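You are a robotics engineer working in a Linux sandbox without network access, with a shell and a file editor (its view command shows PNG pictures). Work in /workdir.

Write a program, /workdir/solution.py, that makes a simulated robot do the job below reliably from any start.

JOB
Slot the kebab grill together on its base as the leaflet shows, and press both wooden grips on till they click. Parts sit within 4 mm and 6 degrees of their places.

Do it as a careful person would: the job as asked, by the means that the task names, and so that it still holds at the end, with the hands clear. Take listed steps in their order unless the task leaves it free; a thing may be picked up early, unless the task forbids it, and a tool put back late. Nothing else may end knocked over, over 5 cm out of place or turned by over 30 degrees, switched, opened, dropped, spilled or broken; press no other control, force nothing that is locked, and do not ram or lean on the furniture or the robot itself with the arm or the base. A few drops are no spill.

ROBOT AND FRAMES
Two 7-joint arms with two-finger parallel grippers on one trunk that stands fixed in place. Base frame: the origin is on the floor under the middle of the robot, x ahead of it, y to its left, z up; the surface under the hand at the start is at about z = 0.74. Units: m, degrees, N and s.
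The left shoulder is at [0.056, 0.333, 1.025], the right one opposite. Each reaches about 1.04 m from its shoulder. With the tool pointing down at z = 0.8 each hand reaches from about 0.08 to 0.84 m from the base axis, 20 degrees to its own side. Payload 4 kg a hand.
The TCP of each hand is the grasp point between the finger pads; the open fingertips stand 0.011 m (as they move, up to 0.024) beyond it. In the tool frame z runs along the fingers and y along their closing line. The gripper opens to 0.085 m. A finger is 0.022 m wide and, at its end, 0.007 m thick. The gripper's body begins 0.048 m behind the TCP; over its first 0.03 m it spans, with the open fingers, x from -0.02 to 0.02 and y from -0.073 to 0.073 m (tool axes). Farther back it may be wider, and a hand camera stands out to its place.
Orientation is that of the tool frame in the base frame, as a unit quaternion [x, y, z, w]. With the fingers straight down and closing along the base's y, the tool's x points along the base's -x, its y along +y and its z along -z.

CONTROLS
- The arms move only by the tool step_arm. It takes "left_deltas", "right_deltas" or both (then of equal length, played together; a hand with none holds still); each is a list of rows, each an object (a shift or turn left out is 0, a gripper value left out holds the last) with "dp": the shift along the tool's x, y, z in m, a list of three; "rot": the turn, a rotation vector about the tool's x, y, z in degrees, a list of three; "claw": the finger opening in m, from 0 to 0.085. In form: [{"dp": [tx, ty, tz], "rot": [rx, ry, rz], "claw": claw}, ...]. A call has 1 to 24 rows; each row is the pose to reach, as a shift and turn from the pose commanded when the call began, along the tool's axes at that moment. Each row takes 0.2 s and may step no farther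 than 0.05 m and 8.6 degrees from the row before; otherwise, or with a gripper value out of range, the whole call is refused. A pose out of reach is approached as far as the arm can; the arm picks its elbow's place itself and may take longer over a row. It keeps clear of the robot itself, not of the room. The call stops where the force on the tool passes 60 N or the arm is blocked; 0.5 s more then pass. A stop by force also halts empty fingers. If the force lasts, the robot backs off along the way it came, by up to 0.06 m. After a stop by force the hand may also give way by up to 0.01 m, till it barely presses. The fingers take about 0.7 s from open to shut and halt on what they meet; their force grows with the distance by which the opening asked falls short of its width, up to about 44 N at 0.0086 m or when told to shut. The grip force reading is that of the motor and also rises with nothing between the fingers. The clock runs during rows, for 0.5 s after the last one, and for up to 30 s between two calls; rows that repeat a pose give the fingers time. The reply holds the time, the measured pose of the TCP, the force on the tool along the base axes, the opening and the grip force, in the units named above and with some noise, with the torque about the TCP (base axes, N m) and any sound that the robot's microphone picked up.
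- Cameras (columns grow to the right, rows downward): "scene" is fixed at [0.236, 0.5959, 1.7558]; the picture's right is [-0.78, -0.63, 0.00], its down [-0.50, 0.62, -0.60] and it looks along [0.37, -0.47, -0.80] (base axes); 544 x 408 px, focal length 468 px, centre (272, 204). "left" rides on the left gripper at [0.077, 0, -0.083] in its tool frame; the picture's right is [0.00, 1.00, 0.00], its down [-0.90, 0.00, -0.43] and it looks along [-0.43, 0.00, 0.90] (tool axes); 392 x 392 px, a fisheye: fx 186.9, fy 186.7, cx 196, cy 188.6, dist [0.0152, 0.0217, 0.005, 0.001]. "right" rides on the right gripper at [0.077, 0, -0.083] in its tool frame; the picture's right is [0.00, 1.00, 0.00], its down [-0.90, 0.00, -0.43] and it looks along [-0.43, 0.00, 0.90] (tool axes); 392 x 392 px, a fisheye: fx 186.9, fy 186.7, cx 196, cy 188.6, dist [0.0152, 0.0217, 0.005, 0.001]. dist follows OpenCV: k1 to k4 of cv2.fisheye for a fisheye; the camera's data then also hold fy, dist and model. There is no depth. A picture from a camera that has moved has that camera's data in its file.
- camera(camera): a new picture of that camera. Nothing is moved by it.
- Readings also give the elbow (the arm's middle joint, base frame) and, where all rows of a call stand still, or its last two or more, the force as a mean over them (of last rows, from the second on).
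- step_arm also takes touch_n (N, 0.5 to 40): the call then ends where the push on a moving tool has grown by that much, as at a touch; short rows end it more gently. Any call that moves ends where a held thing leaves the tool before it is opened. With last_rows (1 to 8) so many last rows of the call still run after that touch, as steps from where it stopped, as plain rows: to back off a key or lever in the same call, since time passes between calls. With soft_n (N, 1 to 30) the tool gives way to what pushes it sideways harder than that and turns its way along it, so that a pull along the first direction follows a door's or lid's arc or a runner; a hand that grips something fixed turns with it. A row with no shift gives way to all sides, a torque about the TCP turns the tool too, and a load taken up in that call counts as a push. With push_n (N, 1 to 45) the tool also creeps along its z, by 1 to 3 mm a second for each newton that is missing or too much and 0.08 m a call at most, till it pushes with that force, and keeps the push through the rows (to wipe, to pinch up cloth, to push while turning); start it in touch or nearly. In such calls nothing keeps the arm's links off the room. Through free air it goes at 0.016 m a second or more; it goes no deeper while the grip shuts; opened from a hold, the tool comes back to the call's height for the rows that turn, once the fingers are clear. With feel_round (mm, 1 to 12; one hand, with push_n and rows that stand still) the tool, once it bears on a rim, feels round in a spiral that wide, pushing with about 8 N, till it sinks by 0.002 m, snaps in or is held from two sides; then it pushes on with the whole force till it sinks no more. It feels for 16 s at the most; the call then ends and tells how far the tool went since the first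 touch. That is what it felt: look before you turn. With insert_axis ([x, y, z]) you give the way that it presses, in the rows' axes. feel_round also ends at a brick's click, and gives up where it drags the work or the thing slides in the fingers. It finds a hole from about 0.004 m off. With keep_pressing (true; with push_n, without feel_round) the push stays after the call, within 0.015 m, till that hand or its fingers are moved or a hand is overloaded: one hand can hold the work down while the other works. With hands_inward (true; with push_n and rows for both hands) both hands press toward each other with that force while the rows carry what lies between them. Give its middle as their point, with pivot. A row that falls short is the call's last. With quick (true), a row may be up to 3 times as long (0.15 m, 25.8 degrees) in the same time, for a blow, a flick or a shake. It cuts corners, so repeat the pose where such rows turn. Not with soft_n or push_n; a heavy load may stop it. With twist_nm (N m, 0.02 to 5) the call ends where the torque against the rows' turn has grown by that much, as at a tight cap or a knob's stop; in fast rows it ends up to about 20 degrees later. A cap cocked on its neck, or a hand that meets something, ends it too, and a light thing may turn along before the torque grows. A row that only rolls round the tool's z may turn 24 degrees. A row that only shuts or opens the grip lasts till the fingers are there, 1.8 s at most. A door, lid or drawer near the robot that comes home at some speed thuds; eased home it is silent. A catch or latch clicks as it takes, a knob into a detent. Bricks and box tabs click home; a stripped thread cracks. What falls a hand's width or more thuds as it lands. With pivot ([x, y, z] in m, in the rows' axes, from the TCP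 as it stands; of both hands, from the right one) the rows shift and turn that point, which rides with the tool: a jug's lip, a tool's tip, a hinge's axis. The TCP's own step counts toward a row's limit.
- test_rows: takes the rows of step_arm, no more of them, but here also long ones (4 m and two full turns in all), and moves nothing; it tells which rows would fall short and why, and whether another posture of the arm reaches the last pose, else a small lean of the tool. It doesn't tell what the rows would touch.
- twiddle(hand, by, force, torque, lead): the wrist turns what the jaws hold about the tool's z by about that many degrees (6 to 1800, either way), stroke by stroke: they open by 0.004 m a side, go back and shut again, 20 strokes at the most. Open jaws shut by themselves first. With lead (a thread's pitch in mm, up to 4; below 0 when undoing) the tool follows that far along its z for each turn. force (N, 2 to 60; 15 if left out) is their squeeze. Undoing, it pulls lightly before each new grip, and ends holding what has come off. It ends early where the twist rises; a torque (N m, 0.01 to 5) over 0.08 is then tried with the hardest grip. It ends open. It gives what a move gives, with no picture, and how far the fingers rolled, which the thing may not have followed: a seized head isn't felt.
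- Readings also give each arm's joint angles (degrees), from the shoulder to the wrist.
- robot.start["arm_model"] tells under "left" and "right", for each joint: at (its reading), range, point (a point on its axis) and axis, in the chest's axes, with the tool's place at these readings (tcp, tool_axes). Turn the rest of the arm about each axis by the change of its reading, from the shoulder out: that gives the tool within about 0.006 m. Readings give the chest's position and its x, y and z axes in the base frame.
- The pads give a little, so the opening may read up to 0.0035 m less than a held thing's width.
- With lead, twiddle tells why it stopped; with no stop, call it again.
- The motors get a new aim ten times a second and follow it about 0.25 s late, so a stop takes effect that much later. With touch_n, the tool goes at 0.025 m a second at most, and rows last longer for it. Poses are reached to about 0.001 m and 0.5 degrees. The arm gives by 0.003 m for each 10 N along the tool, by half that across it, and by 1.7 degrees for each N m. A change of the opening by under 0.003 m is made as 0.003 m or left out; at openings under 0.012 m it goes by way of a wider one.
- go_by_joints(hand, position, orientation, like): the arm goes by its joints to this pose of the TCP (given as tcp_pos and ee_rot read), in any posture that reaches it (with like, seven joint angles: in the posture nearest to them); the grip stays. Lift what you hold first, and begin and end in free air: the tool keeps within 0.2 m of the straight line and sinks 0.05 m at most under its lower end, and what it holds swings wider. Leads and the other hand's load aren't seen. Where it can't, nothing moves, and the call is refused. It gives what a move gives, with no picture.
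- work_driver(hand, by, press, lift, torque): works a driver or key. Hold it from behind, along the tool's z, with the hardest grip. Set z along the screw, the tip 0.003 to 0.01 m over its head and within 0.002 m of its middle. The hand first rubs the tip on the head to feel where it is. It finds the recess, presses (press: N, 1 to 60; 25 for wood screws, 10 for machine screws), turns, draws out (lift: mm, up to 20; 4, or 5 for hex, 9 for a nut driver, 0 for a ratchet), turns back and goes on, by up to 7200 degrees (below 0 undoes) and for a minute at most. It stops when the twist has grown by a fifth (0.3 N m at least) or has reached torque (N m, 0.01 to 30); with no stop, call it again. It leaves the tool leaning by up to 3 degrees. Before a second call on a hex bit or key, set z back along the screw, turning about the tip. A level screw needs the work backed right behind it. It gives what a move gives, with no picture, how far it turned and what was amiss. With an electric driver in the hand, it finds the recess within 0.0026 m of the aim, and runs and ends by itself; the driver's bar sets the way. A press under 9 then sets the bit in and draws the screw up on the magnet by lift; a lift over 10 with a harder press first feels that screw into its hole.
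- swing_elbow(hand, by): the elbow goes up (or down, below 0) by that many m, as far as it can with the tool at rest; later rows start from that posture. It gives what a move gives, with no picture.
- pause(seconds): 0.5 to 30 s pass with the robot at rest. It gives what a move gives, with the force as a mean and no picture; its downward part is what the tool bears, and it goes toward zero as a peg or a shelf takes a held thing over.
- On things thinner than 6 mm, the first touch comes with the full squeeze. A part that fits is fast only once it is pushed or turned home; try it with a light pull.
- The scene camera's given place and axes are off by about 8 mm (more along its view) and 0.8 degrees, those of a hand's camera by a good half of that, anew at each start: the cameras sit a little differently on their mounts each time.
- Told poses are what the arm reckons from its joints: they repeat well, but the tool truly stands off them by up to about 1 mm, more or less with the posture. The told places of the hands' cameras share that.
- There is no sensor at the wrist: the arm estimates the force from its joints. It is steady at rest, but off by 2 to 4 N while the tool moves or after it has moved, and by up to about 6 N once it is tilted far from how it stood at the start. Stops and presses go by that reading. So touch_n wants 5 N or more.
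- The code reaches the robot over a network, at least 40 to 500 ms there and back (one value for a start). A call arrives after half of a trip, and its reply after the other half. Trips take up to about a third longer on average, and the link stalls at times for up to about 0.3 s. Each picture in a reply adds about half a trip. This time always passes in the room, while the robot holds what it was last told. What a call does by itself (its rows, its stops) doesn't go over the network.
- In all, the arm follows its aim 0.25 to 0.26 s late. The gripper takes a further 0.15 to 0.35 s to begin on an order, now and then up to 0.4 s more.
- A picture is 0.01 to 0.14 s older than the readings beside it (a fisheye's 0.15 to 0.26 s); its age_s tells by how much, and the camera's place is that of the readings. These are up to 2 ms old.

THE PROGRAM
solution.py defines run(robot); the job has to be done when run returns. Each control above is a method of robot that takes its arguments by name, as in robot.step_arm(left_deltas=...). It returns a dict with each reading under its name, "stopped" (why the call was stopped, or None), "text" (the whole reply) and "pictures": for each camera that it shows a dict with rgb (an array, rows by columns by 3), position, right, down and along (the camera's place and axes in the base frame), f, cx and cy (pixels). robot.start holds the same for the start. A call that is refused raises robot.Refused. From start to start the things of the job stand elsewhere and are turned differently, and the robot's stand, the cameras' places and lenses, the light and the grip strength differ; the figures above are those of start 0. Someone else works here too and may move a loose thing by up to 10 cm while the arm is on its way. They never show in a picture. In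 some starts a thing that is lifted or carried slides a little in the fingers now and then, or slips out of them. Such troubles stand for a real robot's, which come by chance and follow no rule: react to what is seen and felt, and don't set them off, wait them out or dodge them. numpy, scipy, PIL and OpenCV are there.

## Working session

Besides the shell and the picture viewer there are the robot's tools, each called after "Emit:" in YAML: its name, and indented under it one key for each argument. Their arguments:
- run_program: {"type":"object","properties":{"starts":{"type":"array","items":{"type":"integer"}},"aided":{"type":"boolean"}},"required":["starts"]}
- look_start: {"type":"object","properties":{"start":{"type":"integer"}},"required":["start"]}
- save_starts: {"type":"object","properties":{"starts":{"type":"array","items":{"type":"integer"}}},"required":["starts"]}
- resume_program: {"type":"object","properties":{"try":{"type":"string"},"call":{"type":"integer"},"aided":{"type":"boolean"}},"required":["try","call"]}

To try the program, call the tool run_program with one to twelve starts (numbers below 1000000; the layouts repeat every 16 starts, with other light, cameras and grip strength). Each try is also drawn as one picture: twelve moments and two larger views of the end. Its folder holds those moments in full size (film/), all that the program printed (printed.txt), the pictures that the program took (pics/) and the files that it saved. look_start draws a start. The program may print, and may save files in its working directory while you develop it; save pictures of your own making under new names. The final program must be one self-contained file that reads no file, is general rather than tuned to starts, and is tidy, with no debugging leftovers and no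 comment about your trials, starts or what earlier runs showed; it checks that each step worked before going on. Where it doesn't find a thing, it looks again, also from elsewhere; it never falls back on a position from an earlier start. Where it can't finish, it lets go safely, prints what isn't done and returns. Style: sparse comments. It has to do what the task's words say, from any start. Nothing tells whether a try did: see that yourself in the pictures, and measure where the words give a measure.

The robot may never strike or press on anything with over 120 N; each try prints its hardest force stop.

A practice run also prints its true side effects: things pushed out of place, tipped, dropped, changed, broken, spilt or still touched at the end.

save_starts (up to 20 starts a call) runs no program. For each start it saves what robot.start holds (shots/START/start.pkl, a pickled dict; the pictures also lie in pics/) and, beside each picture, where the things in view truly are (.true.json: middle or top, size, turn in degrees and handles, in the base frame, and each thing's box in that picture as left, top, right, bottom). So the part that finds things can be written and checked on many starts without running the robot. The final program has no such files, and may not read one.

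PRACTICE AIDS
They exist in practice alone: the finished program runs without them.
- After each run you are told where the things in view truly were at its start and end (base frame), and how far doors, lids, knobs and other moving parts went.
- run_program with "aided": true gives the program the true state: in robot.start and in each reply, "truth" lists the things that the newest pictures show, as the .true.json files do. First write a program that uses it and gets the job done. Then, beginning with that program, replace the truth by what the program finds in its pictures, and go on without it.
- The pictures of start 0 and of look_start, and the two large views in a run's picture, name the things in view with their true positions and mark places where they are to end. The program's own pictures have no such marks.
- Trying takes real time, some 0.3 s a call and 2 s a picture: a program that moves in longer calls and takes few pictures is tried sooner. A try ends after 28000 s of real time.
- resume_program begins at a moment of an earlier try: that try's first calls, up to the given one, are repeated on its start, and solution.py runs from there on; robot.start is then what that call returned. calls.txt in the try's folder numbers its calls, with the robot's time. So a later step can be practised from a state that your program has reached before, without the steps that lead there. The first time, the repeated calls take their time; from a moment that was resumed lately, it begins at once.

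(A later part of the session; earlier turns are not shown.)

```bash
cd /workdir; cat src/h_job.py
```

```text
# The job

RIM_HOLDS = [hold for spot in [(x, y, 42, 0) for x in range(-80, 81, 20) for y in (-88.4, 88.4)]
             + [(x, y, 42, 90) for x in (-148.5, 148.5) for y in (-20, 0, 20)]
             for hold in holds(*spot, (0, 15, 30, 45), 3, 24)]
HANDLE_HOLDS = [hold for x in (-76.6, 76.6) for hold in holds(x, 0, 40, 90, (0, 15, 30, 45), 13, 35)]
ROLL_HOLDS = holds(0, 0, 0, 90, [-25], 76, 85)
TOPPLE_HOLDS = holds(7, 0, 55, 0, [-25], 24, 46) + holds(0, 7, 55, 90, [-25], 24, 46)
MOVES = np.concatenate([np.eye(3, dtype=int), -np.eye(3, dtype=int)])
PASSES = lattice((0.48, 0.58), (-0.1, 0.05, 0.2), range(0, 360, 30), (0, -25, 25, -50, 50), (0, -45, 45, -90, 90))


def grip_holds(grip):
    """All holds that serve to move a grip about, also where it lies close to something."""
    if on_end(grip):
        return holds(0, 0, 68, 0, range(0, 46, 15), 24, 42) + holds(0, 0, 68, 90, range(0, 46, 15), 24, 42)
    width = 26 if 45 < grip.pose.tilt < 135 else 22
    return (holds(0, 0, 27, 0, range(0, 51, 10), width, 46) + holds(0, 0, 0, 90, range(-30, 46, 15), 76, 85, 3)
            + [hold for x in (-24, 24) for hold in holds(x, 0, 27, 0, range(-45, 46, 15), width, 40, 3)])


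class Job(Hands):
    def spots(self, grip, obstacles):
        """Free poses for a grip on the table as it is rolled now: roomy, near and well away from the edge first."""
        found = []
        for point in lattice(np.arange(0.3, 0.72, 0.025), np.arange(-0.5, 0.35, 0.025)):
            depth = cv2.pointPolygonTest(self.ground, tuple(point), True)
            clear = room(at(point, TABLE + 0.02)[None], obstacles)
            if depth > 0.02 and clear > 0.03:
                found.append((0.3 * norm(point - centre(grip)[:2]) - 3 * min(clear, 0.12) - min(depth, 0.12), *point))
        for (_, x, y), yaw in itertools.product(sorted(found), range(0, 360, 30)):
            pose = flat(x, y, TABLE, yaw) * footing(grip).inv() * grip.pose
            if room(pose(GRIP.hull), obstacles) > 0.018:
                yield fixed(GRIP, pose)

    def setting(self, grip, wanted, obstacles):
        """A way to move a grip to a spot that is as wanted, else to one that both arms reach."""
        def shared(spot):
            return len({way.arm for way in self.ways(spot, grip_holds(spot)[:6], obstacles) if way.cost < 1.5}) == 2

        ways = sorted(self.ways(grip, grip_holds(grip)), key=lambda way: way.cost)[:6]
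        for test in (wanted, shared) if ways else ():
            for spot in self.spots(grip, obstacles):
                able = [way for way in ways if way.arm.strain(way.tool(spot.pose)) < 1.5]
                for way in able if able and test(spot) else ():
                    if hand_room(way.tool(spot.pose), way.opening, self.besides(grip)) > 0.008:
                        way.goal = spot.pose
                        return way
        return None

    def rolling(self, grip, obstacles, limit=2.0):
        """A way to give a grip a quarter turn toward upright."""
        options = []
        for way in () if grip.tumbled else self.ways(grip, TOPPLE_HOLDS if on_end(grip) else ROLL_HOLDS, obstacles):
            forward = rz(way.tool().yaw) @ X
            R = rv(90 * np.cross(forward, Z)) @ grip.pose.R
            way.goal = Pose(at(centre(grip) - R @ GRIP.middle, TABLE - (GRIP.rim @ R[2]).min()), R)
            tools = way.tool(), way.tool(way.goal), way.tool(way.goal).shifted(0.04 * Z)
            cost = way.arm.strain(*tools)
            if (forward @ grip.pose.R[:, 2] > -0.5 and cost < limit
                    and min(hand_room(tool, way.opening, obstacles) for tool in tools) > 0.03):
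                options.append((cost + way.cost, way))
        return options and cheapest(options)[1]

    def headroom(self, way, goal):
        """The lowest height at which hand and grip pass everything on their way."""
        arm, obstacles = way.arm, self.besides(way.part)
        for height in np.arange(max(arm.pose.t[2], goal.t[2]) + 0.03, CLEAR + 0.05, 0.015):
            tools = map(arm.eased, arm.path(raised(arm.pose, height), raised(goal, height), 0.02))
            if all(min(hand_room(tool, way.width, obstacles), room((tool * way.held)(GRIP.hull), obstacles)) > 0.018
                   for tool in tools):
                return height
        return None

    def relay(self, way):
        """Puts a grip down again at the way's goal."""
        if self.take(way):
            arm, goal = way.arm, way.tool(way.goal)
            self.carry(way, goal.shifted(0.02 * Z), self.headroom(way, goal))
            arm.sink(goal)
            self.release(way, way.opening)
            self.loose.append(fixed(GRIP, way.goal))
            arm.go(arm.pose.shifted(0.04 * Z), step=0.02)

    def advance_grip(self):
        """Fits a grip that stands upright in reach, or else brings one a step nearer to that."""
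        def fitting(grip):
            options = [(*self.fitting(self.ways(grip, obstacles=obstacles), self.base.pose * place), place)
                       for place in self.vacant(GRIP)]
            return cheapest(option for option in options if option[0] < 7)

        for grip in sorted(self.lying(GRIP)[::-1], key=lambda grip: grip.pose.tilt > 45):
            obstacles = self.besides(grip)
            if grip.pose.tilt > 45:
                way = self.rolling(grip, obstacles) or self.setting(
                    grip, lambda spot: self.rolling(spot, obstacles, 0.8), obstacles)
            elif option := fitting(grip):
                return self.take(option[1]) and self.install(option[1], option[3])
            else:
                way = self.setting(grip, fitting, obstacles)
            if way:
                return self.relay(way)
        raise Trouble('no grip is in reach')

    def worst_strain(self, base, ways):
        """The strain of the hardest step that is left, were the base at this pose."""
        worst = 0.0
        for shape, parts in ways.items():
            table = [[self.fitting(part, base * place)[0] for place in self.vacant(shape)] for part in parts]
            worst = max(worst, min(max((row[k] for k, row in enumerate(rows)), default=0)
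                                   for rows in itertools.permutations(table)))
            if worst == math.inf:
                break
        return worst

    def nearer(self, part, strain, obstacles):
        """If the strain is too much where a part lies, the nearest free pose at which it is not."""
        options = [(strain(part.pose) - 0.7, None)]
        for d in sorted(lattice(np.arange(-0.2, 0.021, 0.01), np.arange(-0.1, 0.101, 0.01), [0]), key=norm):
            if options[-1][0] < 2.2 + 10 * norm(d):
                break
            goal = part.pose.shifted(d)
            if norm(d) > 0.015 and room(goal(part.shape.hull), obstacles) > 0.012:
                options.append((strain(goal) + 10 * norm(d), goal))
        return (cheapest(options) or [None, None])[1]

    def base_goal(self):
        ways = {shape: [list(self.ways(part, obstacles=[])) for part in self.lying(shape)] for shape in (END, SIDE, COAL)}
        for shape, choice in (GRID, WIRE_HOLDS), (GRIP, HANDLING[GRIP].holds):
            anywhere = [Way(hold.cost, self.arms[1], fixed(shape, Pose()), hold.tool, hold) for hold in choice]
            ways[shape] = [anywhere] * len(PLACES[shape])
        for part in itertools.chain(*ways.values()):
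            least = min((way.cost for way in part), default=0)
            for way in part:
                way.cost = 0.5 * (way.cost - least)
        obstacles = [body for body in self.besides(*self.grill) if body.shape is not GRIP]
        return self.nearer(self.base, lambda pose: self.worst_strain(pose, ways), obstacles)

    def grid_goal(self, grid):
        def strain(pose):
            return min((way.cost for way in self.ways(fixed(GRID, pose), WIRE_HOLDS, [])), default=math.inf)

        return grid.pose.t[2] < TABLE + 0.005 and grid.pose.tilt < 3 and self.nearer(grid, strain, self.besides(grid))

    def towing(self, part):
        """A way, and a route of small shifts and turns, to pull a fallen plate to where it lies free."""
        shape, obstacles, middle = part.shape, self.besides(part), at(centre(part), 0)
        lying = flat(*middle, part.pose.yaw) * resting(shape, math.copysign(90, part.pose.R[2, 1]))
        plain = [hold for hold in FLAT_HOLDS[shape] if hold.tool.t[0] > 0.015 and abs(hold.tool.R[1, 1]) < 0.01]

        def motion(cell):
            return flat(*(middle + 0.02 * at(cell, 0)), 12 * cell[2]) * Pose(-middle)

        @functools.cache
        def passable(cell):
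            place = motion(cell)(middle)
            return (cv2.pointPolygonTest(self.ground, tuple(place[:2]), True) > (-0.08 if place[0] > 0.5 else 0)
                    and room((motion(cell) * part.pose)(shape.hull) + 0.008 * Z, obstacles) > 0.002)

        @functools.cache
        def free(cell):
            spot = fixed(shape, motion(cell) * lying)
            return (room(spot.pose(shape.hull), obstacles) > 0.012
                    and any(way.cost < 4.5 for way in self.ways(spot, plain, obstacles)))

        ways = self.ways(part, TOW_HOLDS[shape] + FLAT_HOLDS[shape] + FACE_HOLDS[shape])
        for way in sorted(ways, key=lambda way: way.cost)[:12]:
            queue, seen = [((0, 0, 0), [])], {(0, 0, 0)}
            for cell, route in queue:
                if len(route) > 1 and free(cell):
                    return way, route
                for onto in {tuple(cell + step) for step in MOVES} - seen if len(route) < 16 else ():
                    seen.add(onto)
                    tool = motion(onto) * way.tool().shifted(0.008 * Z)
                    if (passable(onto) and way.arm.strain(tool) < math.inf
                            and hand_room(tool, way.opening, obstacles) > 0.003):
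                        queue.append((onto, route + [motion(onto)]))
        return None

    def drag(self, way, route):
        """Slides a part over the table by these motions, each counted from where it lies."""
        arm, part = way.arm, way.part
        if self.take(way):
            way.origin, start = None, arm.pose.shifted(0.008 * way.felt * Z)
            try:
                arm.go(start, *(motion * start for motion in route), step=0.008, touch_n=15 if part.tumbled else 40)
            finally:
                part.chain[0].renew(arm.pose * start.inv() * part.pose)
                self.release(way, way.opening)
            arm.travel(self.lookout(way))
            self.locate(part, [self.look(arm)])

    def pull(self, part, goal, choice):
        """Drags a part straight to the goal, pinching it where the pull passes near its middle."""
        pull, options = at(goal.t - part.pose.t, 0), []
        for way in self.ways(part, choice):
            lever = way.tool()(0.012 * Z) - centre(part)
            options.append((way.cost + way.arm.strain(way.tool(goal)) + 60 * abs(np.cross(lever, pull)[2]) / norm(pull)
                            + (lever @ pull < 0), way))
        if not cheapest(options):
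            raise Trouble(f'the {part.shape.name} is out of reach')
        self.drag(cheapest(options)[1], [Pose(pull)])

    def make_room(self):
        """One step toward having the base in reach and no grip in its way; true once that is so."""
        goal = self.base_goal()
        swept = [fixed(BASE, Pose(t, self.base.pose.R))
                 for t in np.linspace(self.base.pose.t, (goal or self.base.pose).t, 4)]
        built = [fixed(shape, swept[-1].pose * place) for shape in PLACES for place in PLACES[shape]]

        def clear(grip):
            ways = self.ways(grip, grip_holds(grip), [swept[-1], *built, *self.furniture])
            return room(grip.pose(GRIP.hull), swept) > (0.015 if goal else 0) and any(way.cost < 2.5 for way in ways)

        for grip in self.lying(GRIP):
            way = not clear(grip) and self.setting(grip, clear, swept + built + self.besides(grip))
            if way:
                return self.relay(way)
        return not goal or self.pull(self.base, goal, RIM_HOLDS)

    def placing(self, ways):
        """Cost, way and vacant place of the easiest fitting of a plate that is held over its middle."""
        options = [(*self.fitting([way], self.base.pose * place)[:2], place) for way in ways
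                   if way.held.R[2, 2] < -0.6 and abs(way.held.inv().t[0]) < 0.04 for place in self.vacant(way.part.shape)]
        return cheapest(options) or (math.inf, None, None)

    def passing(self, way):
        """Cost and way for the other hand to take a held plate over, at a pose in the air."""
        def effort(way, pose):
            tool, twist = way.tool(pose), way.twist(pose)
            if twist > 0.025:
                return math.inf
            return way.arm.strain(tool, way.tool(pose, 0.09)) + 60 * twist + (angle(tool.R[:, 2], -Z) / 70) ** 2

        shape, taker, takings, options = way.part.shape, self.other(way.arm), [], []
        giver = KDTree(hand(way.held.inv(), way.opening))
        for hold, turn in itertools.product(HANDLING[shape].holds + FACE_HOLDS[shape], TURNS):
            onward = Way(hold.cost, taker, fixed(shape, Pose()), turn * hold.tool, hold)
            clear = min(giver.query(hand(onward.tool(off=off), hold.opening))[0].min() for off in (0, 0.03, 0.06))
            if clear > 0.008:
                takings.append((min(self.placing([onward])[0], 15 + hold.cost) + 200 * max(0.02 - clear, 0), onward))
        takings = sorted(takings, key=lambda taking: taking[0])[:8]
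        for x, y, yaw, tip, spin in PASSES:
            R = rz(yaw) @ rv(tip * X) @ rv(spin * Y)
            pose = Pose([x, y, CLEAR - (shape.rim @ R[2]).min()] - at(R @ shape.middle, 0), R)
            tool, strain = way.tool(pose), effort(way, pose)
            for cost, onward in takings if strain < 6 else ():
                cost, other = cost + strain + effort(onward, pose), onward.tool(pose)
                if cost < math.inf:
                    clear = norm(way.arm.outline(tool)[3:, None] - taker.outline(other)[3:], axis=2).min()
                    crossed = max(0, 0.1 + way.arm.side * (tool.R[1, 2] - other.R[1, 2]))
                    options.append((5 + cost + 5 * crossed if clear > 0.135 else math.inf, onward, pose))
        cost, onward, pose = cheapest(options) or (math.inf, None, None)
        if onward:
            onward.part = Body(shape, Link(pose), tumbled=True)
        return cost, onward

    def hand_over(self, way, onward):
        """Gives the way in which the plate is held afterward: the old one if it has swung in the fingers."""
        giver, taker, part, reckoned = way.arm, onward.arm, onward.part, way.held
        taker.park()
        self.carry(way, way.tool(part.pose))
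        taker.travel(onward.tool(off=0.1), onward.opening)
        part.chain[0].renew(self.hanging(way, [self.look(giver), self.look(taker)]).pose)
        way.held = giver.pose.inv() * part.pose
        if not way.held.near(reckoned, 0.012, 8):
            return way
        taker.go(onward.tool(off=0.06), onward.tool(), step=0.008)
        taker.claw(0.0)
        if not onward.gripped:
            taker.claw(onward.opening)
            taker.go(onward.tool(off=0.1), step=0.008)
            raise Trouble(f'the {part.shape.name} could not be handed over')
        onward.origin = onward.tool(flat(*way.origin.t[:2], TABLE + 0.03, part.pose.yaw))
        self.release(way, way.opening)
        self.way = onward
        giver.go(giver.pose * Pose(0.1 * way.back), step=0.01)
        return onward

    def rescuing(self, part):
        ways = [way for way in self.ways(part, FACE_HOLDS[part.shape] + FLAT_HOLDS[part.shape])
                if way.twist(part.pose) < (0.048 if way.felt else 0.025)]
        ways.sort(key=lambda way: way.cost)
        return cheapest((way.cost + 60 * way.twist(part.pose) + min(self.placing([way])[0], self.passing(way)[0]), way)
                        for way in ways[:8])

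    def rescue(self, way):
        """Takes a fallen plate as it lies and passes it from hand to hand till it can be fitted."""
        if not self.take(way):
            return None
        for _ in range(5):
            (cost, _, place), (detour, onward) = self.placing([way]), self.passing(way)
            if cost < detour:
                return self.install(way, place)
            if onward:
                way = self.hand_over(way, onward)
        raise Trouble(f'the {way.part.shape.name} cannot be brought into a fitting hold')

    def step(self):
        """Does the next thing that the leaflet calls for, or what has to come before it."""
        if self.unclicked:
            return self.click(self.unclicked[0])
        shape = next(shape for shape in PLACES if self.vacant(shape))
        parts, places = self.lying(shape), self.vacant(shape)
        if len(parts) < (len(places) if self.setbacks < 3 and shape is not GRIP else 1):
            raise Trouble(f'the {shape.name} is not to be seen')
        if not self.fitted and not self.make_room():
            return None
        if shape is GRIP:
            return self.advance_grip()
        if shape is GRID and (goal := self.grid_goal(*parts)):
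            return self.pull(*parts, goal, HANDLE_HOLDS)
        for part in parts if shape in FACE_HOLDS else ():
            if part.tumbled and self.placing(self.ways(part))[0] > 8:
                if option := self.rescuing(part):
                    return self.rescue(option[1])
                if option := self.towing(part):
                    return self.drag(*option)
        table = {(part, place): self.fitting(self.ways(part), self.base.pose * place) for part in parts for place in places}
        options = []
        for (part, place), (cost, way, _) in table.items():
            rest = sum(min(table[key][0], 20) for key in table if not {part, place} & {*key})
            blocked = room((self.base.pose * place)(shape.hull), [p for p in self.loose if p is not part]) < 0.005
            options.append((cost + rest + 30 * blocked - 9 * part.tumbled, way, place))
        if not cheapest(options):
            raise Trouble(f'the {shape.name} is out of reach')
        _, way, place = cheapest(options)
        return self.take(way) and self.install(way, place)

    def undone(self):
        return ([f'{shape.name} not fitted' for shape in PLACES for _ in self.vacant(shape)]
                + ['wooden grip not clicked home'] * len(self.unclicked))

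    def work(self, attempt):
        views = self.tour(attempt)
        if self.ground is None:
            self.survey(views)
        else:
            self.review(views, around(self.spot, 0.14 + 0.04 * self.setbacks) if self.spot is not None else AREA)
        idle = 0
        while left := self.undone():
            self.step()
            idle += 1
            if self.undone() != left:
                idle = self.setbacks = 0
            elif idle > 12:
                raise Trouble('the work makes no headway')


def run(robot):
    job = Job(robot)
    for attempt in itertools.count():
        try:
            job.work(attempt)
        except (Trouble, robot.Refused) as trouble:
            job.setbacks += 1
            print(f'Setback: {trouble}')
        finally:
            job.let_go()
        if not job.undone() or job.setbacks > 6 or attempt > 30:
            break
    print('Not done: ' + ', '.join(job.undone()) if job.undone() else 'The grill is put together.')
```

```bash
cd /workdir; cat src/g_hand.py
```

```text
# Taking, carrying and fitting one part

# back: whence the hand comes. felt: the fingertips go on till they touch what lies under them.
Hold = collections.namedtuple('Hold', 'cost tool width opening back felt', defaults=[Z, False])
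# hover and mouths: the heights over its place at which a part is sighted, and where it can catch (mm).
# nudges: shifts to try where it catches (mm). slide: how far it may sit off in the fingers.
Handling = collections.namedtuple('Handling', 'holds hover mouths nudges slide')


def holds(x, y, z, yaw, leans, width, opening, cost=0.0, spare=2.0):
    """Tool poses that put the pads on one spot of a part, the fingertips clear of the table. Lengths in mm."""
    found = []
    for lean in leans:
        sin, cos = math.sin(math.radians(lean)), math.cos(math.radians(lean))
        height = max(z * MM, fingertip(width * MM) * cos + 0.011 * abs(sin) + spare * MM)
        tool = flat(x * MM, y * MM, 0, yaw) * Pose([-0.012 * sin, 0, height], aim(0, lean))
        found.append(Hold(cost + abs(lean) / 20, tool, width * MM, opening * MM))
    return found


def flat_holds(xs, z, yaw, depths, width, opening, cants=(0,)):
    """Pinches of a plate with the hand over its face and the fingertips so deep past its middle."""
    for x, turn, lean, cant, depth in itertools.product(xs, (0, 180), (0, -15, 15, -30, 30), cants, depths):
        R = rv(-90 * X) @ aim(yaw + turn, lean) @ rv(cant * X)
        deep = depth - 11 * abs(R[1, 0]) * (depth < 0) + width / 2 * abs(R[1, 1]) * math.cos(math.radians(cant))
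        span = (width * math.cos(math.radians(cant)) + 3 * abs(R[1, 1])) * MM
        tool = Pose(MM * np.array([x, 0, z]), R) * Pose((deep * MM / -R[1, 2] - fingertip(span)) * Z)
        cost = (abs(lean) + abs(cant)) / 10 + (max(depths) - depth) / 5
        yield Hold(cost, tool, span, opening * MM, -R[:, 2], True)


def face_holds(*spots):
    """Pinches of a plate by its faces, at spots given by x, z and the turn from up to outward."""
    for (x, z, out), turn, yaw in itertools.product(spots, (-40, -20, 0, 20, 40), (0, 180)):
        R = rv((out + turn) * Y) @ aim(yaw)
        yield Hold(0.5 + abs(turn) / 40, Pose(MM * np.array([x, 0, z]), R), 3 * MM, 24 * MM, -R[:, 2])


CROSS = np.array([(1, 0), (-1, 0), (0, 1), (0, -1)])
PLATE_SLIDE = 4, 0.3, 4, 0.25, 3, 0.2
SLIDES = [Pose([x * MM, 0, z * MM], rv(pitch * Y))
          for x, z, pitch in lattice(range(-12, 13, 3), range(-28, 3, 2), range(-15, 16, 3))]
WIRE_SPOTS = [(x, y, abs(x) / 12 + abs(y) / 40) for x, y in lattice((0, -18, 18, -34, 34), (0, -26.35, 26.35, -52.7, 52.7))]
WIRE_HOLDS = [hold for x, y, cost in WIRE_SPOTS for hold in holds(x, y, 0, 0, [0], 56.2, 70, cost + 0.3, 0.7)]
DEEP_HOLDS = [hold for x, y, cost in WIRE_SPOTS for hold in holds(x, y, 0, 0, range(-30, 31, 15), 56.2, 70, cost, -7)]
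HANDLING = {
    END: Handling(holds(0, 0, 134, 0, range(0, 41, 10), 3, 28), 40, (24, 18),
                  [(1.3, 0), (-1.3, 0), (2.6, 0), (-2.6, 0)], PLATE_SLIDE),
    SIDE: Handling([hold for x in (0, -20, 20) for hold in holds(x, 0, 64, 0, range(0, 36, 7), 3, 28, abs(x) / 5)],
                   88, (74, 40, 34), [(0, 1), (0, -1), (1.5, 0), (-1.5, 0)], PLATE_SLIDE),
    COAL: Handling(holds(0, 0, 36, 0, range(0, 31, 10), 3, 30), 120, (107, 77), 2 * CROSS, (4, 0.5, 3, 0.7, 3, 0.5)),
    GRID: Handling(WIRE_HOLDS + DEEP_HOLDS, 44, (34,), 3 * CROSS, (2, 0.3, 1, 0.4, 1.5, 0.3)),
    GRIP: Handling(holds(0, 0, 27, 0, range(0, 51, 10), 22, 46), 27, (15,),
                   [(0, 0.8), (0, -0.8), (2.5, 0), (-2.5, 0)], (1, 0.3, 2, 0.5, 0.6, 0.3))}

FACE_HOLDS = {END: [*face_holds((0, 140, 0), (76, 100, 45), (76, 70, 90), (70, 12, 135), (0, 32, 180))],
              SIDE: [*face_holds((0, 70, 0), (60, 70, 0), (60, 10, 180), (0, 10, 180))]}
FLAT_HOLDS = {END: [*flat_holds((-40, 40), 41, 0, [-2], 3, 20)],
              SIDE: [*flat_holds((-20, 20), 40, 0, (2.5, 7, 13), 80, 85, (0, -10, 10, -20, 20))]}
TOW_HOLDS = {END: [*flat_holds([0], 142, 90, (2.5, 7), 50, 70), *flat_holds((-63, 63), 10, 90, (2.5, 7), 46, 66)],
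             SIDE: [*flat_holds((-95, -70, -45, 0, 45, 70, 95), 40, 0, (2.5, 7), 80, 85, (0, -12, 12, -22, 22))]}


class Way:
    """One way to take a part: the arm, the part's pose in the tool and the fingers' openings."""

    def __init__(self, cost, arm, part, tool, hold):
        self.cost, self.arm, self.part = cost, arm, part
        self.width, self.opening, self.felt = hold.width, hold.opening, hold.felt
        self.held, self.back = tool.inv() * part.pose, hold.tool.R.T @ hold.back
        self.origin = self.goal = None

    def tool(self, pose=None, off=0.0):
        return (pose or self.part.pose) * self.held.inv() * Pose(off * self.back)

    def twist(self, pose):
        """The lever with which the part's weight turns it between the pads."""
        tool = self.tool(pose)
        return abs(np.cross(pose(self.part.shape.middle) - tool(0.012 * Z), Z) @ tool.R[:, 1])

    @property
    def loaded(self):
        return self.arm.gap > max(self.width - 0.0045, 0.001)

    @property
    def gripped(self):
        return self.loaded and self.arm.gap < self.width + min(self.width - 0.001, 0.0045)


def cheapest(options):
    return min((option for option in options if option[0] < math.inf), key=lambda option: option[0], default=None)


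class Hands(Bench):
    def __init__(self, robot):
        super().__init__(robot)
        self.way, self.misses, self.spot, self.setbacks = None, [], None, 0

    def ways(self, part, choice=None, obstacles=None):
        obstacles = self.besides(part) if obstacles is None else obstacles
        frame = footing(part)
        for hold, turn in itertools.product(choice or HANDLING[part.shape].holds, TURNS):
            tool = frame * turn * hold.tool
            strains = [arm.strain(tool, tool.shifted(0.025 * Z)) for arm in self.arms]
            stages = [(tool, hold.opening), (tool.shifted(0.003 * hold.felt * Z), hold.width),
                      (frame * turn * hold.tool.shifted(0.04 * hold.back), hold.opening)]
            clear = min(strains) < math.inf and min(hand_room(*stage, obstacles) for stage in stages)
            if clear > 0.001:
                cost = hold.cost + max(0.012 / clear - 0.8, 0) + sum(tool.near(miss, 0.015, 15) for miss in self.misses)
                yield from (Way(cost + strain, arm, part, tool, hold)
                            for arm, strain in zip(self.arms, strains) if strain < math.inf)

    def fitting(self, ways, pose):
        """Cost, way and half turn that bring a part to this pose most easily."""
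        options = []
        for way, turn in itertools.product(ways, TURNS):
            seat = way.tool(pose * turn)
            hover = seat.shifted(HANDLING[way.part.shape].hover * MM * Z)
            options.append((way.cost + way.arm.strain(seat, hover), way, turn))
        return cheapest(options) or (math.inf, None, None)

    def lookout(self, way):
        """A pose of the hand at which its camera has the part in clear view."""
        options = []
        for turn, lean, y in itertools.product((0, -40, 40), (0, 15, 30), (-0.11, 0.11)):
            R = aim(way.tool().yaw + turn, lean)
            aside = centre(way.part) + y * R[:, 1]
            tool = Pose(aside + R[:, 2] * (CLEAR + 0.05 - aside[2]) / R[2, 2], R)
            span = norm(way.arm.stretch(tool))
            options.append((min(way.arm.strain(tool), 9) + (abs(turn) + lean) / 60 + 2 * abs(span - 0.5), tool))
        return cheapest(options)[1]

    def sight(self, way):
        """Looks at the part from above and from close by; gives the pose over it, unless it lies otherwise."""
        arm, part, reckoned = way.arm, way.part, way.part.pose
        self.other(arm).park()
        arm.travel(self.lookout(way), way.opening)
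        views = [self.look(arm)]
        self.locate(part, views)
        if not part.pose.near(reckoned, 0.015, 10):
            return None
        reckoned, rise = part.pose, (way.held(part.shape.rim) @ way.back).max() + 0.045
        arm.travel(way.tool(off=rise))
        views.append(self.look(arm))
        if self.track(part, views[1:]) < 0.5 or not part.pose.near(reckoned, 0.008, 5):
            self.misses.append(way.tool(reckoned))
            part.chain[0].renew(reckoned)
            return None
        self.track(part, views)
        if part.shape is GRIP and not on_end(part):
            part.chain[0].renew(rolled_right(views, part, self.besides(part)).pose)
        return way.tool(off=rise) if part.pose.near(reckoned, 0.01, 20) else None

    def take(self, way):
        self.way, arm = way, way.arm
        over = self.sight(way)
        if not over:
            return False
        tool = way.tool()
        arm.go(over, exact=True)
        arm.move(way.tool(off=-0.006 if way.felt else 0.003), step=0.005, touch_n=6 if way.felt else 9)
        if arm.pose.near(tool, 0.007, 3):
            if not way.felt:
                arm.go(tool, exact=True)
            arm.claw(max(way.width - 0.009, 0))
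            if way.gripped:
                way.origin = tool
                return True
            arm.claw(way.opening)
        self.misses.append(tool)
        arm.go(over)
        return False

    def carry(self, way, goal, height=None):
        arm, part = way.arm, way.part
        if part in self.loose:
            self.loose.remove(part)
            up = footing(part).R[:, 2]
            arm.go(arm.pose.shifted(0.025 * (up if up[2] > 0.85 else Z)), step=0.008)
        load = np.concatenate([way.held(part.shape.rim), hand(Pose(), way.width)])
        hang = max(-(load @ tool.R[2]).min() for tool in (arm.pose, goal))
        arm.cross(goal, height or CLEAR + max(hang, 0.04), step=0.03)
        if not way.loaded:
            raise Trouble(f'the {part.shape.name} was lost on the way')

    def release(self, way, opening):
        way.origin = None
        way.arm.claw(opening)

    def vantage(self, way, seat, hover):
        """Where the free hand sees the held part and its place side on, clear of the working arm."""
        watcher, target = self.other(way.arm), (seat * way.held)(way.part.shape.middle)
        worker = np.concatenate([way.arm.outline(tool) for tool in (seat, hover)])
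        options = []
        for bearing, distance, side in itertools.product(range(0, 360, 10), (0.16, 0.2, 0.24, 0.3), (-90, 90)):
            out = rz(bearing) @ X
            R = rv(np.cross(Z, out) * 20) @ aim(bearing + side)
            tool = Pose(at(target + distance * out + 0.04 * rz(bearing - side) @ X, CLEAR + 0.04), R)
            cost = watcher.strain(tool) + 4 * abs(np.cross(out, seat.R[:, 1])[2]) + 15 * distance + max(out[0], 0) * 4
            if cost < math.inf:
                clear = norm(watcher.outline(tool)[:, None] - worker, axis=2).min()
                options.append((cost + max(0.17 - clear, 0) * 100 if clear > 0.135 else math.inf, tool))
        if not cheapest(options):
            raise Trouble('the free hand cannot get a view of the place')
        return cheapest(options)[1]

    def aimed_place(self, shape, place):
        """Where a part has to go as the end plates really stand."""
        nominal = self.base.pose * place
        if shape is END:
            return nominal
        ends = [self.fitted[socket].pose for socket in PLACES[END]]
        height = {SIDE: 0.1, COAL: 0.11, GRID: 0.07, GRIP: 0.15}[shape] * Z
        if shape is GRIP:
            end = ends[PLACES[GRIP].index(place)]
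            return flat(*end(height)[:2], nominal.t[2], end.yaw)
        a, b = (end(height) for end in ends)
        return flat(*((a + b) / 2)[:2], self.base.pose.t[2], heading(b - a)) * place

    def watch(self, arm, *held):
        """Pictures from both hands, with the grill refitted to them."""
        views = [self.look(arm), self.look(self.other(arm))]
        views[1].tool.renew(views[1].tool.pose, (1.5, 1.5, 1.5, 0.3, 0.3, 0.3))
        if self.track(self.base, views, held) < 0.5:
            self.locate(self.base, views)
        return views

    def hanging(self, way, views):
        """The held part, wherever it has slid between the pads; the first view is that of its own hand."""
        shape, tumbled, tool, tries = way.part.shape, way.part.tumbled, views[0].tool, []
        pads = Pose(0.012 * Z, np.column_stack([np.cross(Y, way.back), Y, way.back]))
        slack = (4, 1, 4, 2, 3, 1) if way.felt else HANDLING[shape].slide
        poses = [tool.pose * pads * slid * pads.inv() * way.held for slid in SLIDES]
        match = edge_match(views, shape, np.array([p.R for p in poses]), np.array([p.t for p in poses]), tumbled)
        for slid in [Pose()] + [SLIDES[k] for k in np.argsort(-match)[:24:3]]:
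            part = Body(shape, tool, Link(pads * slid, slack), Link(pads.inv() * way.held), tumbled=tumbled)
            refit(views, [part], self.besides())
            part.rating = part.score - 0.1 * bool(tries)
            tries.append(part)
        part = max(tries, key=lambda body: body.rating)
        if part.score < (0.3 if shape is GRIP else 0.5):
            raise Trouble(f'the {shape.name} hangs askew in the fingers')
        return part

    def gauge(self, way, place, turn):
        """Sees how the part sits in the fingers; gives the tool pose at which it is home."""
        arm, shape = way.arm, way.part.shape
        views = self.watch(arm, fixed(shape, arm.pose * way.held))
        part = self.hanging(way, views)
        fit(views, [part, loosen(self.base, 4, 2), *self.fitted.values()], self.loose, reaches=(4, 2.5, 2))
        way.held = views[0].tool.pose.inv() * part.pose
        return arm.pose * views[0].tool.pose.inv() * way.tool(self.aimed_place(shape, place) * turn)

    def lower(self, way, seat):
        """Feels the part down into its place in small steps; where it catches, tries again a little aside."""
        arm, handling = way.arm, HANDLING[way.part.shape]
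        nudges = [(seat * way.held).R @ at(nudge, 0) * MM for nudge in handling.nudges]
        height, aside = handling.mouths[0] + 6, np.zeros(3)
        arm.go(seat.shifted((height + 2) * MM * Z), step=0.01, exact=True)
        arm.shift(-2 * MM * Z)
        free = arm.push
        while height > 0:
            ahead = max(mouth for mouth in (*handling.mouths, 3) if mouth < height + 9)
            step = np.clip(height - ahead - 3, 2, 8)
            arm.shift(-step * MM * Z)
            height -= step
            if arm.push - free > 3.5:
                stands = (arm.pose.t[2] - seat.t[2]) / MM
                if stands <= 9 or not nudges:
                    return stands <= 9
                rise = 7 + max(stands - height, 0)
                arm.shift(rise * MM * Z)
                arm.shift(nudges[0] - aside)
                arm.shift(-2 * MM * Z)
                height, aside = height + rise - 2, nudges.pop(0)
        return True

    def insert(self, way, place):
        """Brings the held part over its place and into it, watched by the other hand."""
        arm, watcher, up = way.arm, self.other(way.arm), HANDLING[way.part.shape].hover * MM * Z
        turn = self.fitting([way], self.base.pose * place)[2] or Pose()
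        seat = way.tool(self.base.pose * place * turn)
        for _ in range(6):
            hover = seat.shifted(up)
            if not all(arm.eased(tool).near(tool, 1, 1) for tool in (seat, hover)):
                raise Trouble('the grill is out of reach')
            if way.part in self.loose or not hover.near(arm.pose, 0.025, 12):
                watcher.park()
                self.carry(way, hover)
                watcher.travel(self.vantage(way, seat, hover), 0.0)
            arm.go(hover, step=0.01, exact=True)
            seat = self.gauge(way, place, turn)
            if seat.shifted(up).near(hover, 0.006, 2):
                base = self.base.pose
                if self.lower(way, seat) and self.watch(arm) and base.near(self.base.pose, 0.008, 3):
                    return
                arm.go(raised(arm.pose, hover.t[2]), step=0.005)
        raise Trouble(f'the {way.part.shape.name} does not go in')

    def press(self, arm, limit):
        """Pushes straight down, harder and harder, till the grip clicks."""
        start, free, arm.heard = arm.pose, arm.push, ''
        for _ in range(30):
            if 'snap' in arm.heard or arm.push - free > limit or arm.pose.t[2] < start.t[2] - 0.012:
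                break
            arm.shift(at(0.5 * (start.t - arm.pose.t), -0.002))
        arm.shift(max(arm.push - free, 0) * 0.0004 * Z)
        return 'snap' in arm.heard

    def install(self, way, place):
        arm, shape = way.arm, way.part.shape
        self.insert(way, place)
        clicked = shape is not GRIP or self.press(arm, 30)
        self.release(way, way.width + 0.014)
        arm.go(raised(arm.pose, CLEAR + 0.04), step=0.02, exact=True)
        part = self.enter(shape, place)
        self.watch(arm)
        if part.score < (0.6 if shape is GRID else 0.4) or not part.pose.near(self.base.pose * place, 0.004, 5):
            del self.fitted[place]
            raise Trouble(f'the {shape.name} does not sit right')
        self.unclicked += [] if clicked else [place]
        self.other(arm).park()

    def click(self, place):
        """Presses a grip home with shut fingers."""
        top = self.fitted[place].pose(0.026 * Z)
        options = []
        for arm, head, lean in itertools.product(self.arms, range(0, 360, 15), (0, 15, 30, 45)):
            R = aim(head, lean)
            tool = Pose(top - R @ [-0.011 * (lean > 0), 0, fingertip(0)], R)
            options.append((min(arm.strain(tool, tool.shifted(0.02 * Z)), 99) + lean / 10, arm, tool))
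        _, arm, tool = cheapest(options)
        self.other(arm).park()
        arm.travel(tool.shifted(0.03 * Z), 0.0)
        arm.sink(tool)
        clicked = self.press(arm, 48)
        arm.go(tool.shifted(0.04 * Z))
        if not clicked:
            raise Trouble('a grip did not click')
        self.unclicked.remove(place)

    def let_go(self):
        """Puts back what is still held and parks both hands."""
        way, self.way = self.way, None
        if way:
            with contextlib.suppress(Trouble, self.robot.Refused):
                self.other(way.arm).park()
                if way.origin and way.loaded:
                    self.carry(way, way.origin.shifted(0.05 * Z))
                    way.arm.go(way.origin.shifted(0.02 * Z), step=0.008)
                    way.arm.sink(way.origin)
            self.spot = centre(way.part) if way.part in self.loose else way.arm.pose.t
            self.doubtful.append(way.part)
            if way.origin and way.loaded:
                self.release(way, way.opening)
        for arm in self.arms:
            with contextlib.suppress(Trouble, self.robot.Refused):
                arm.park()
```

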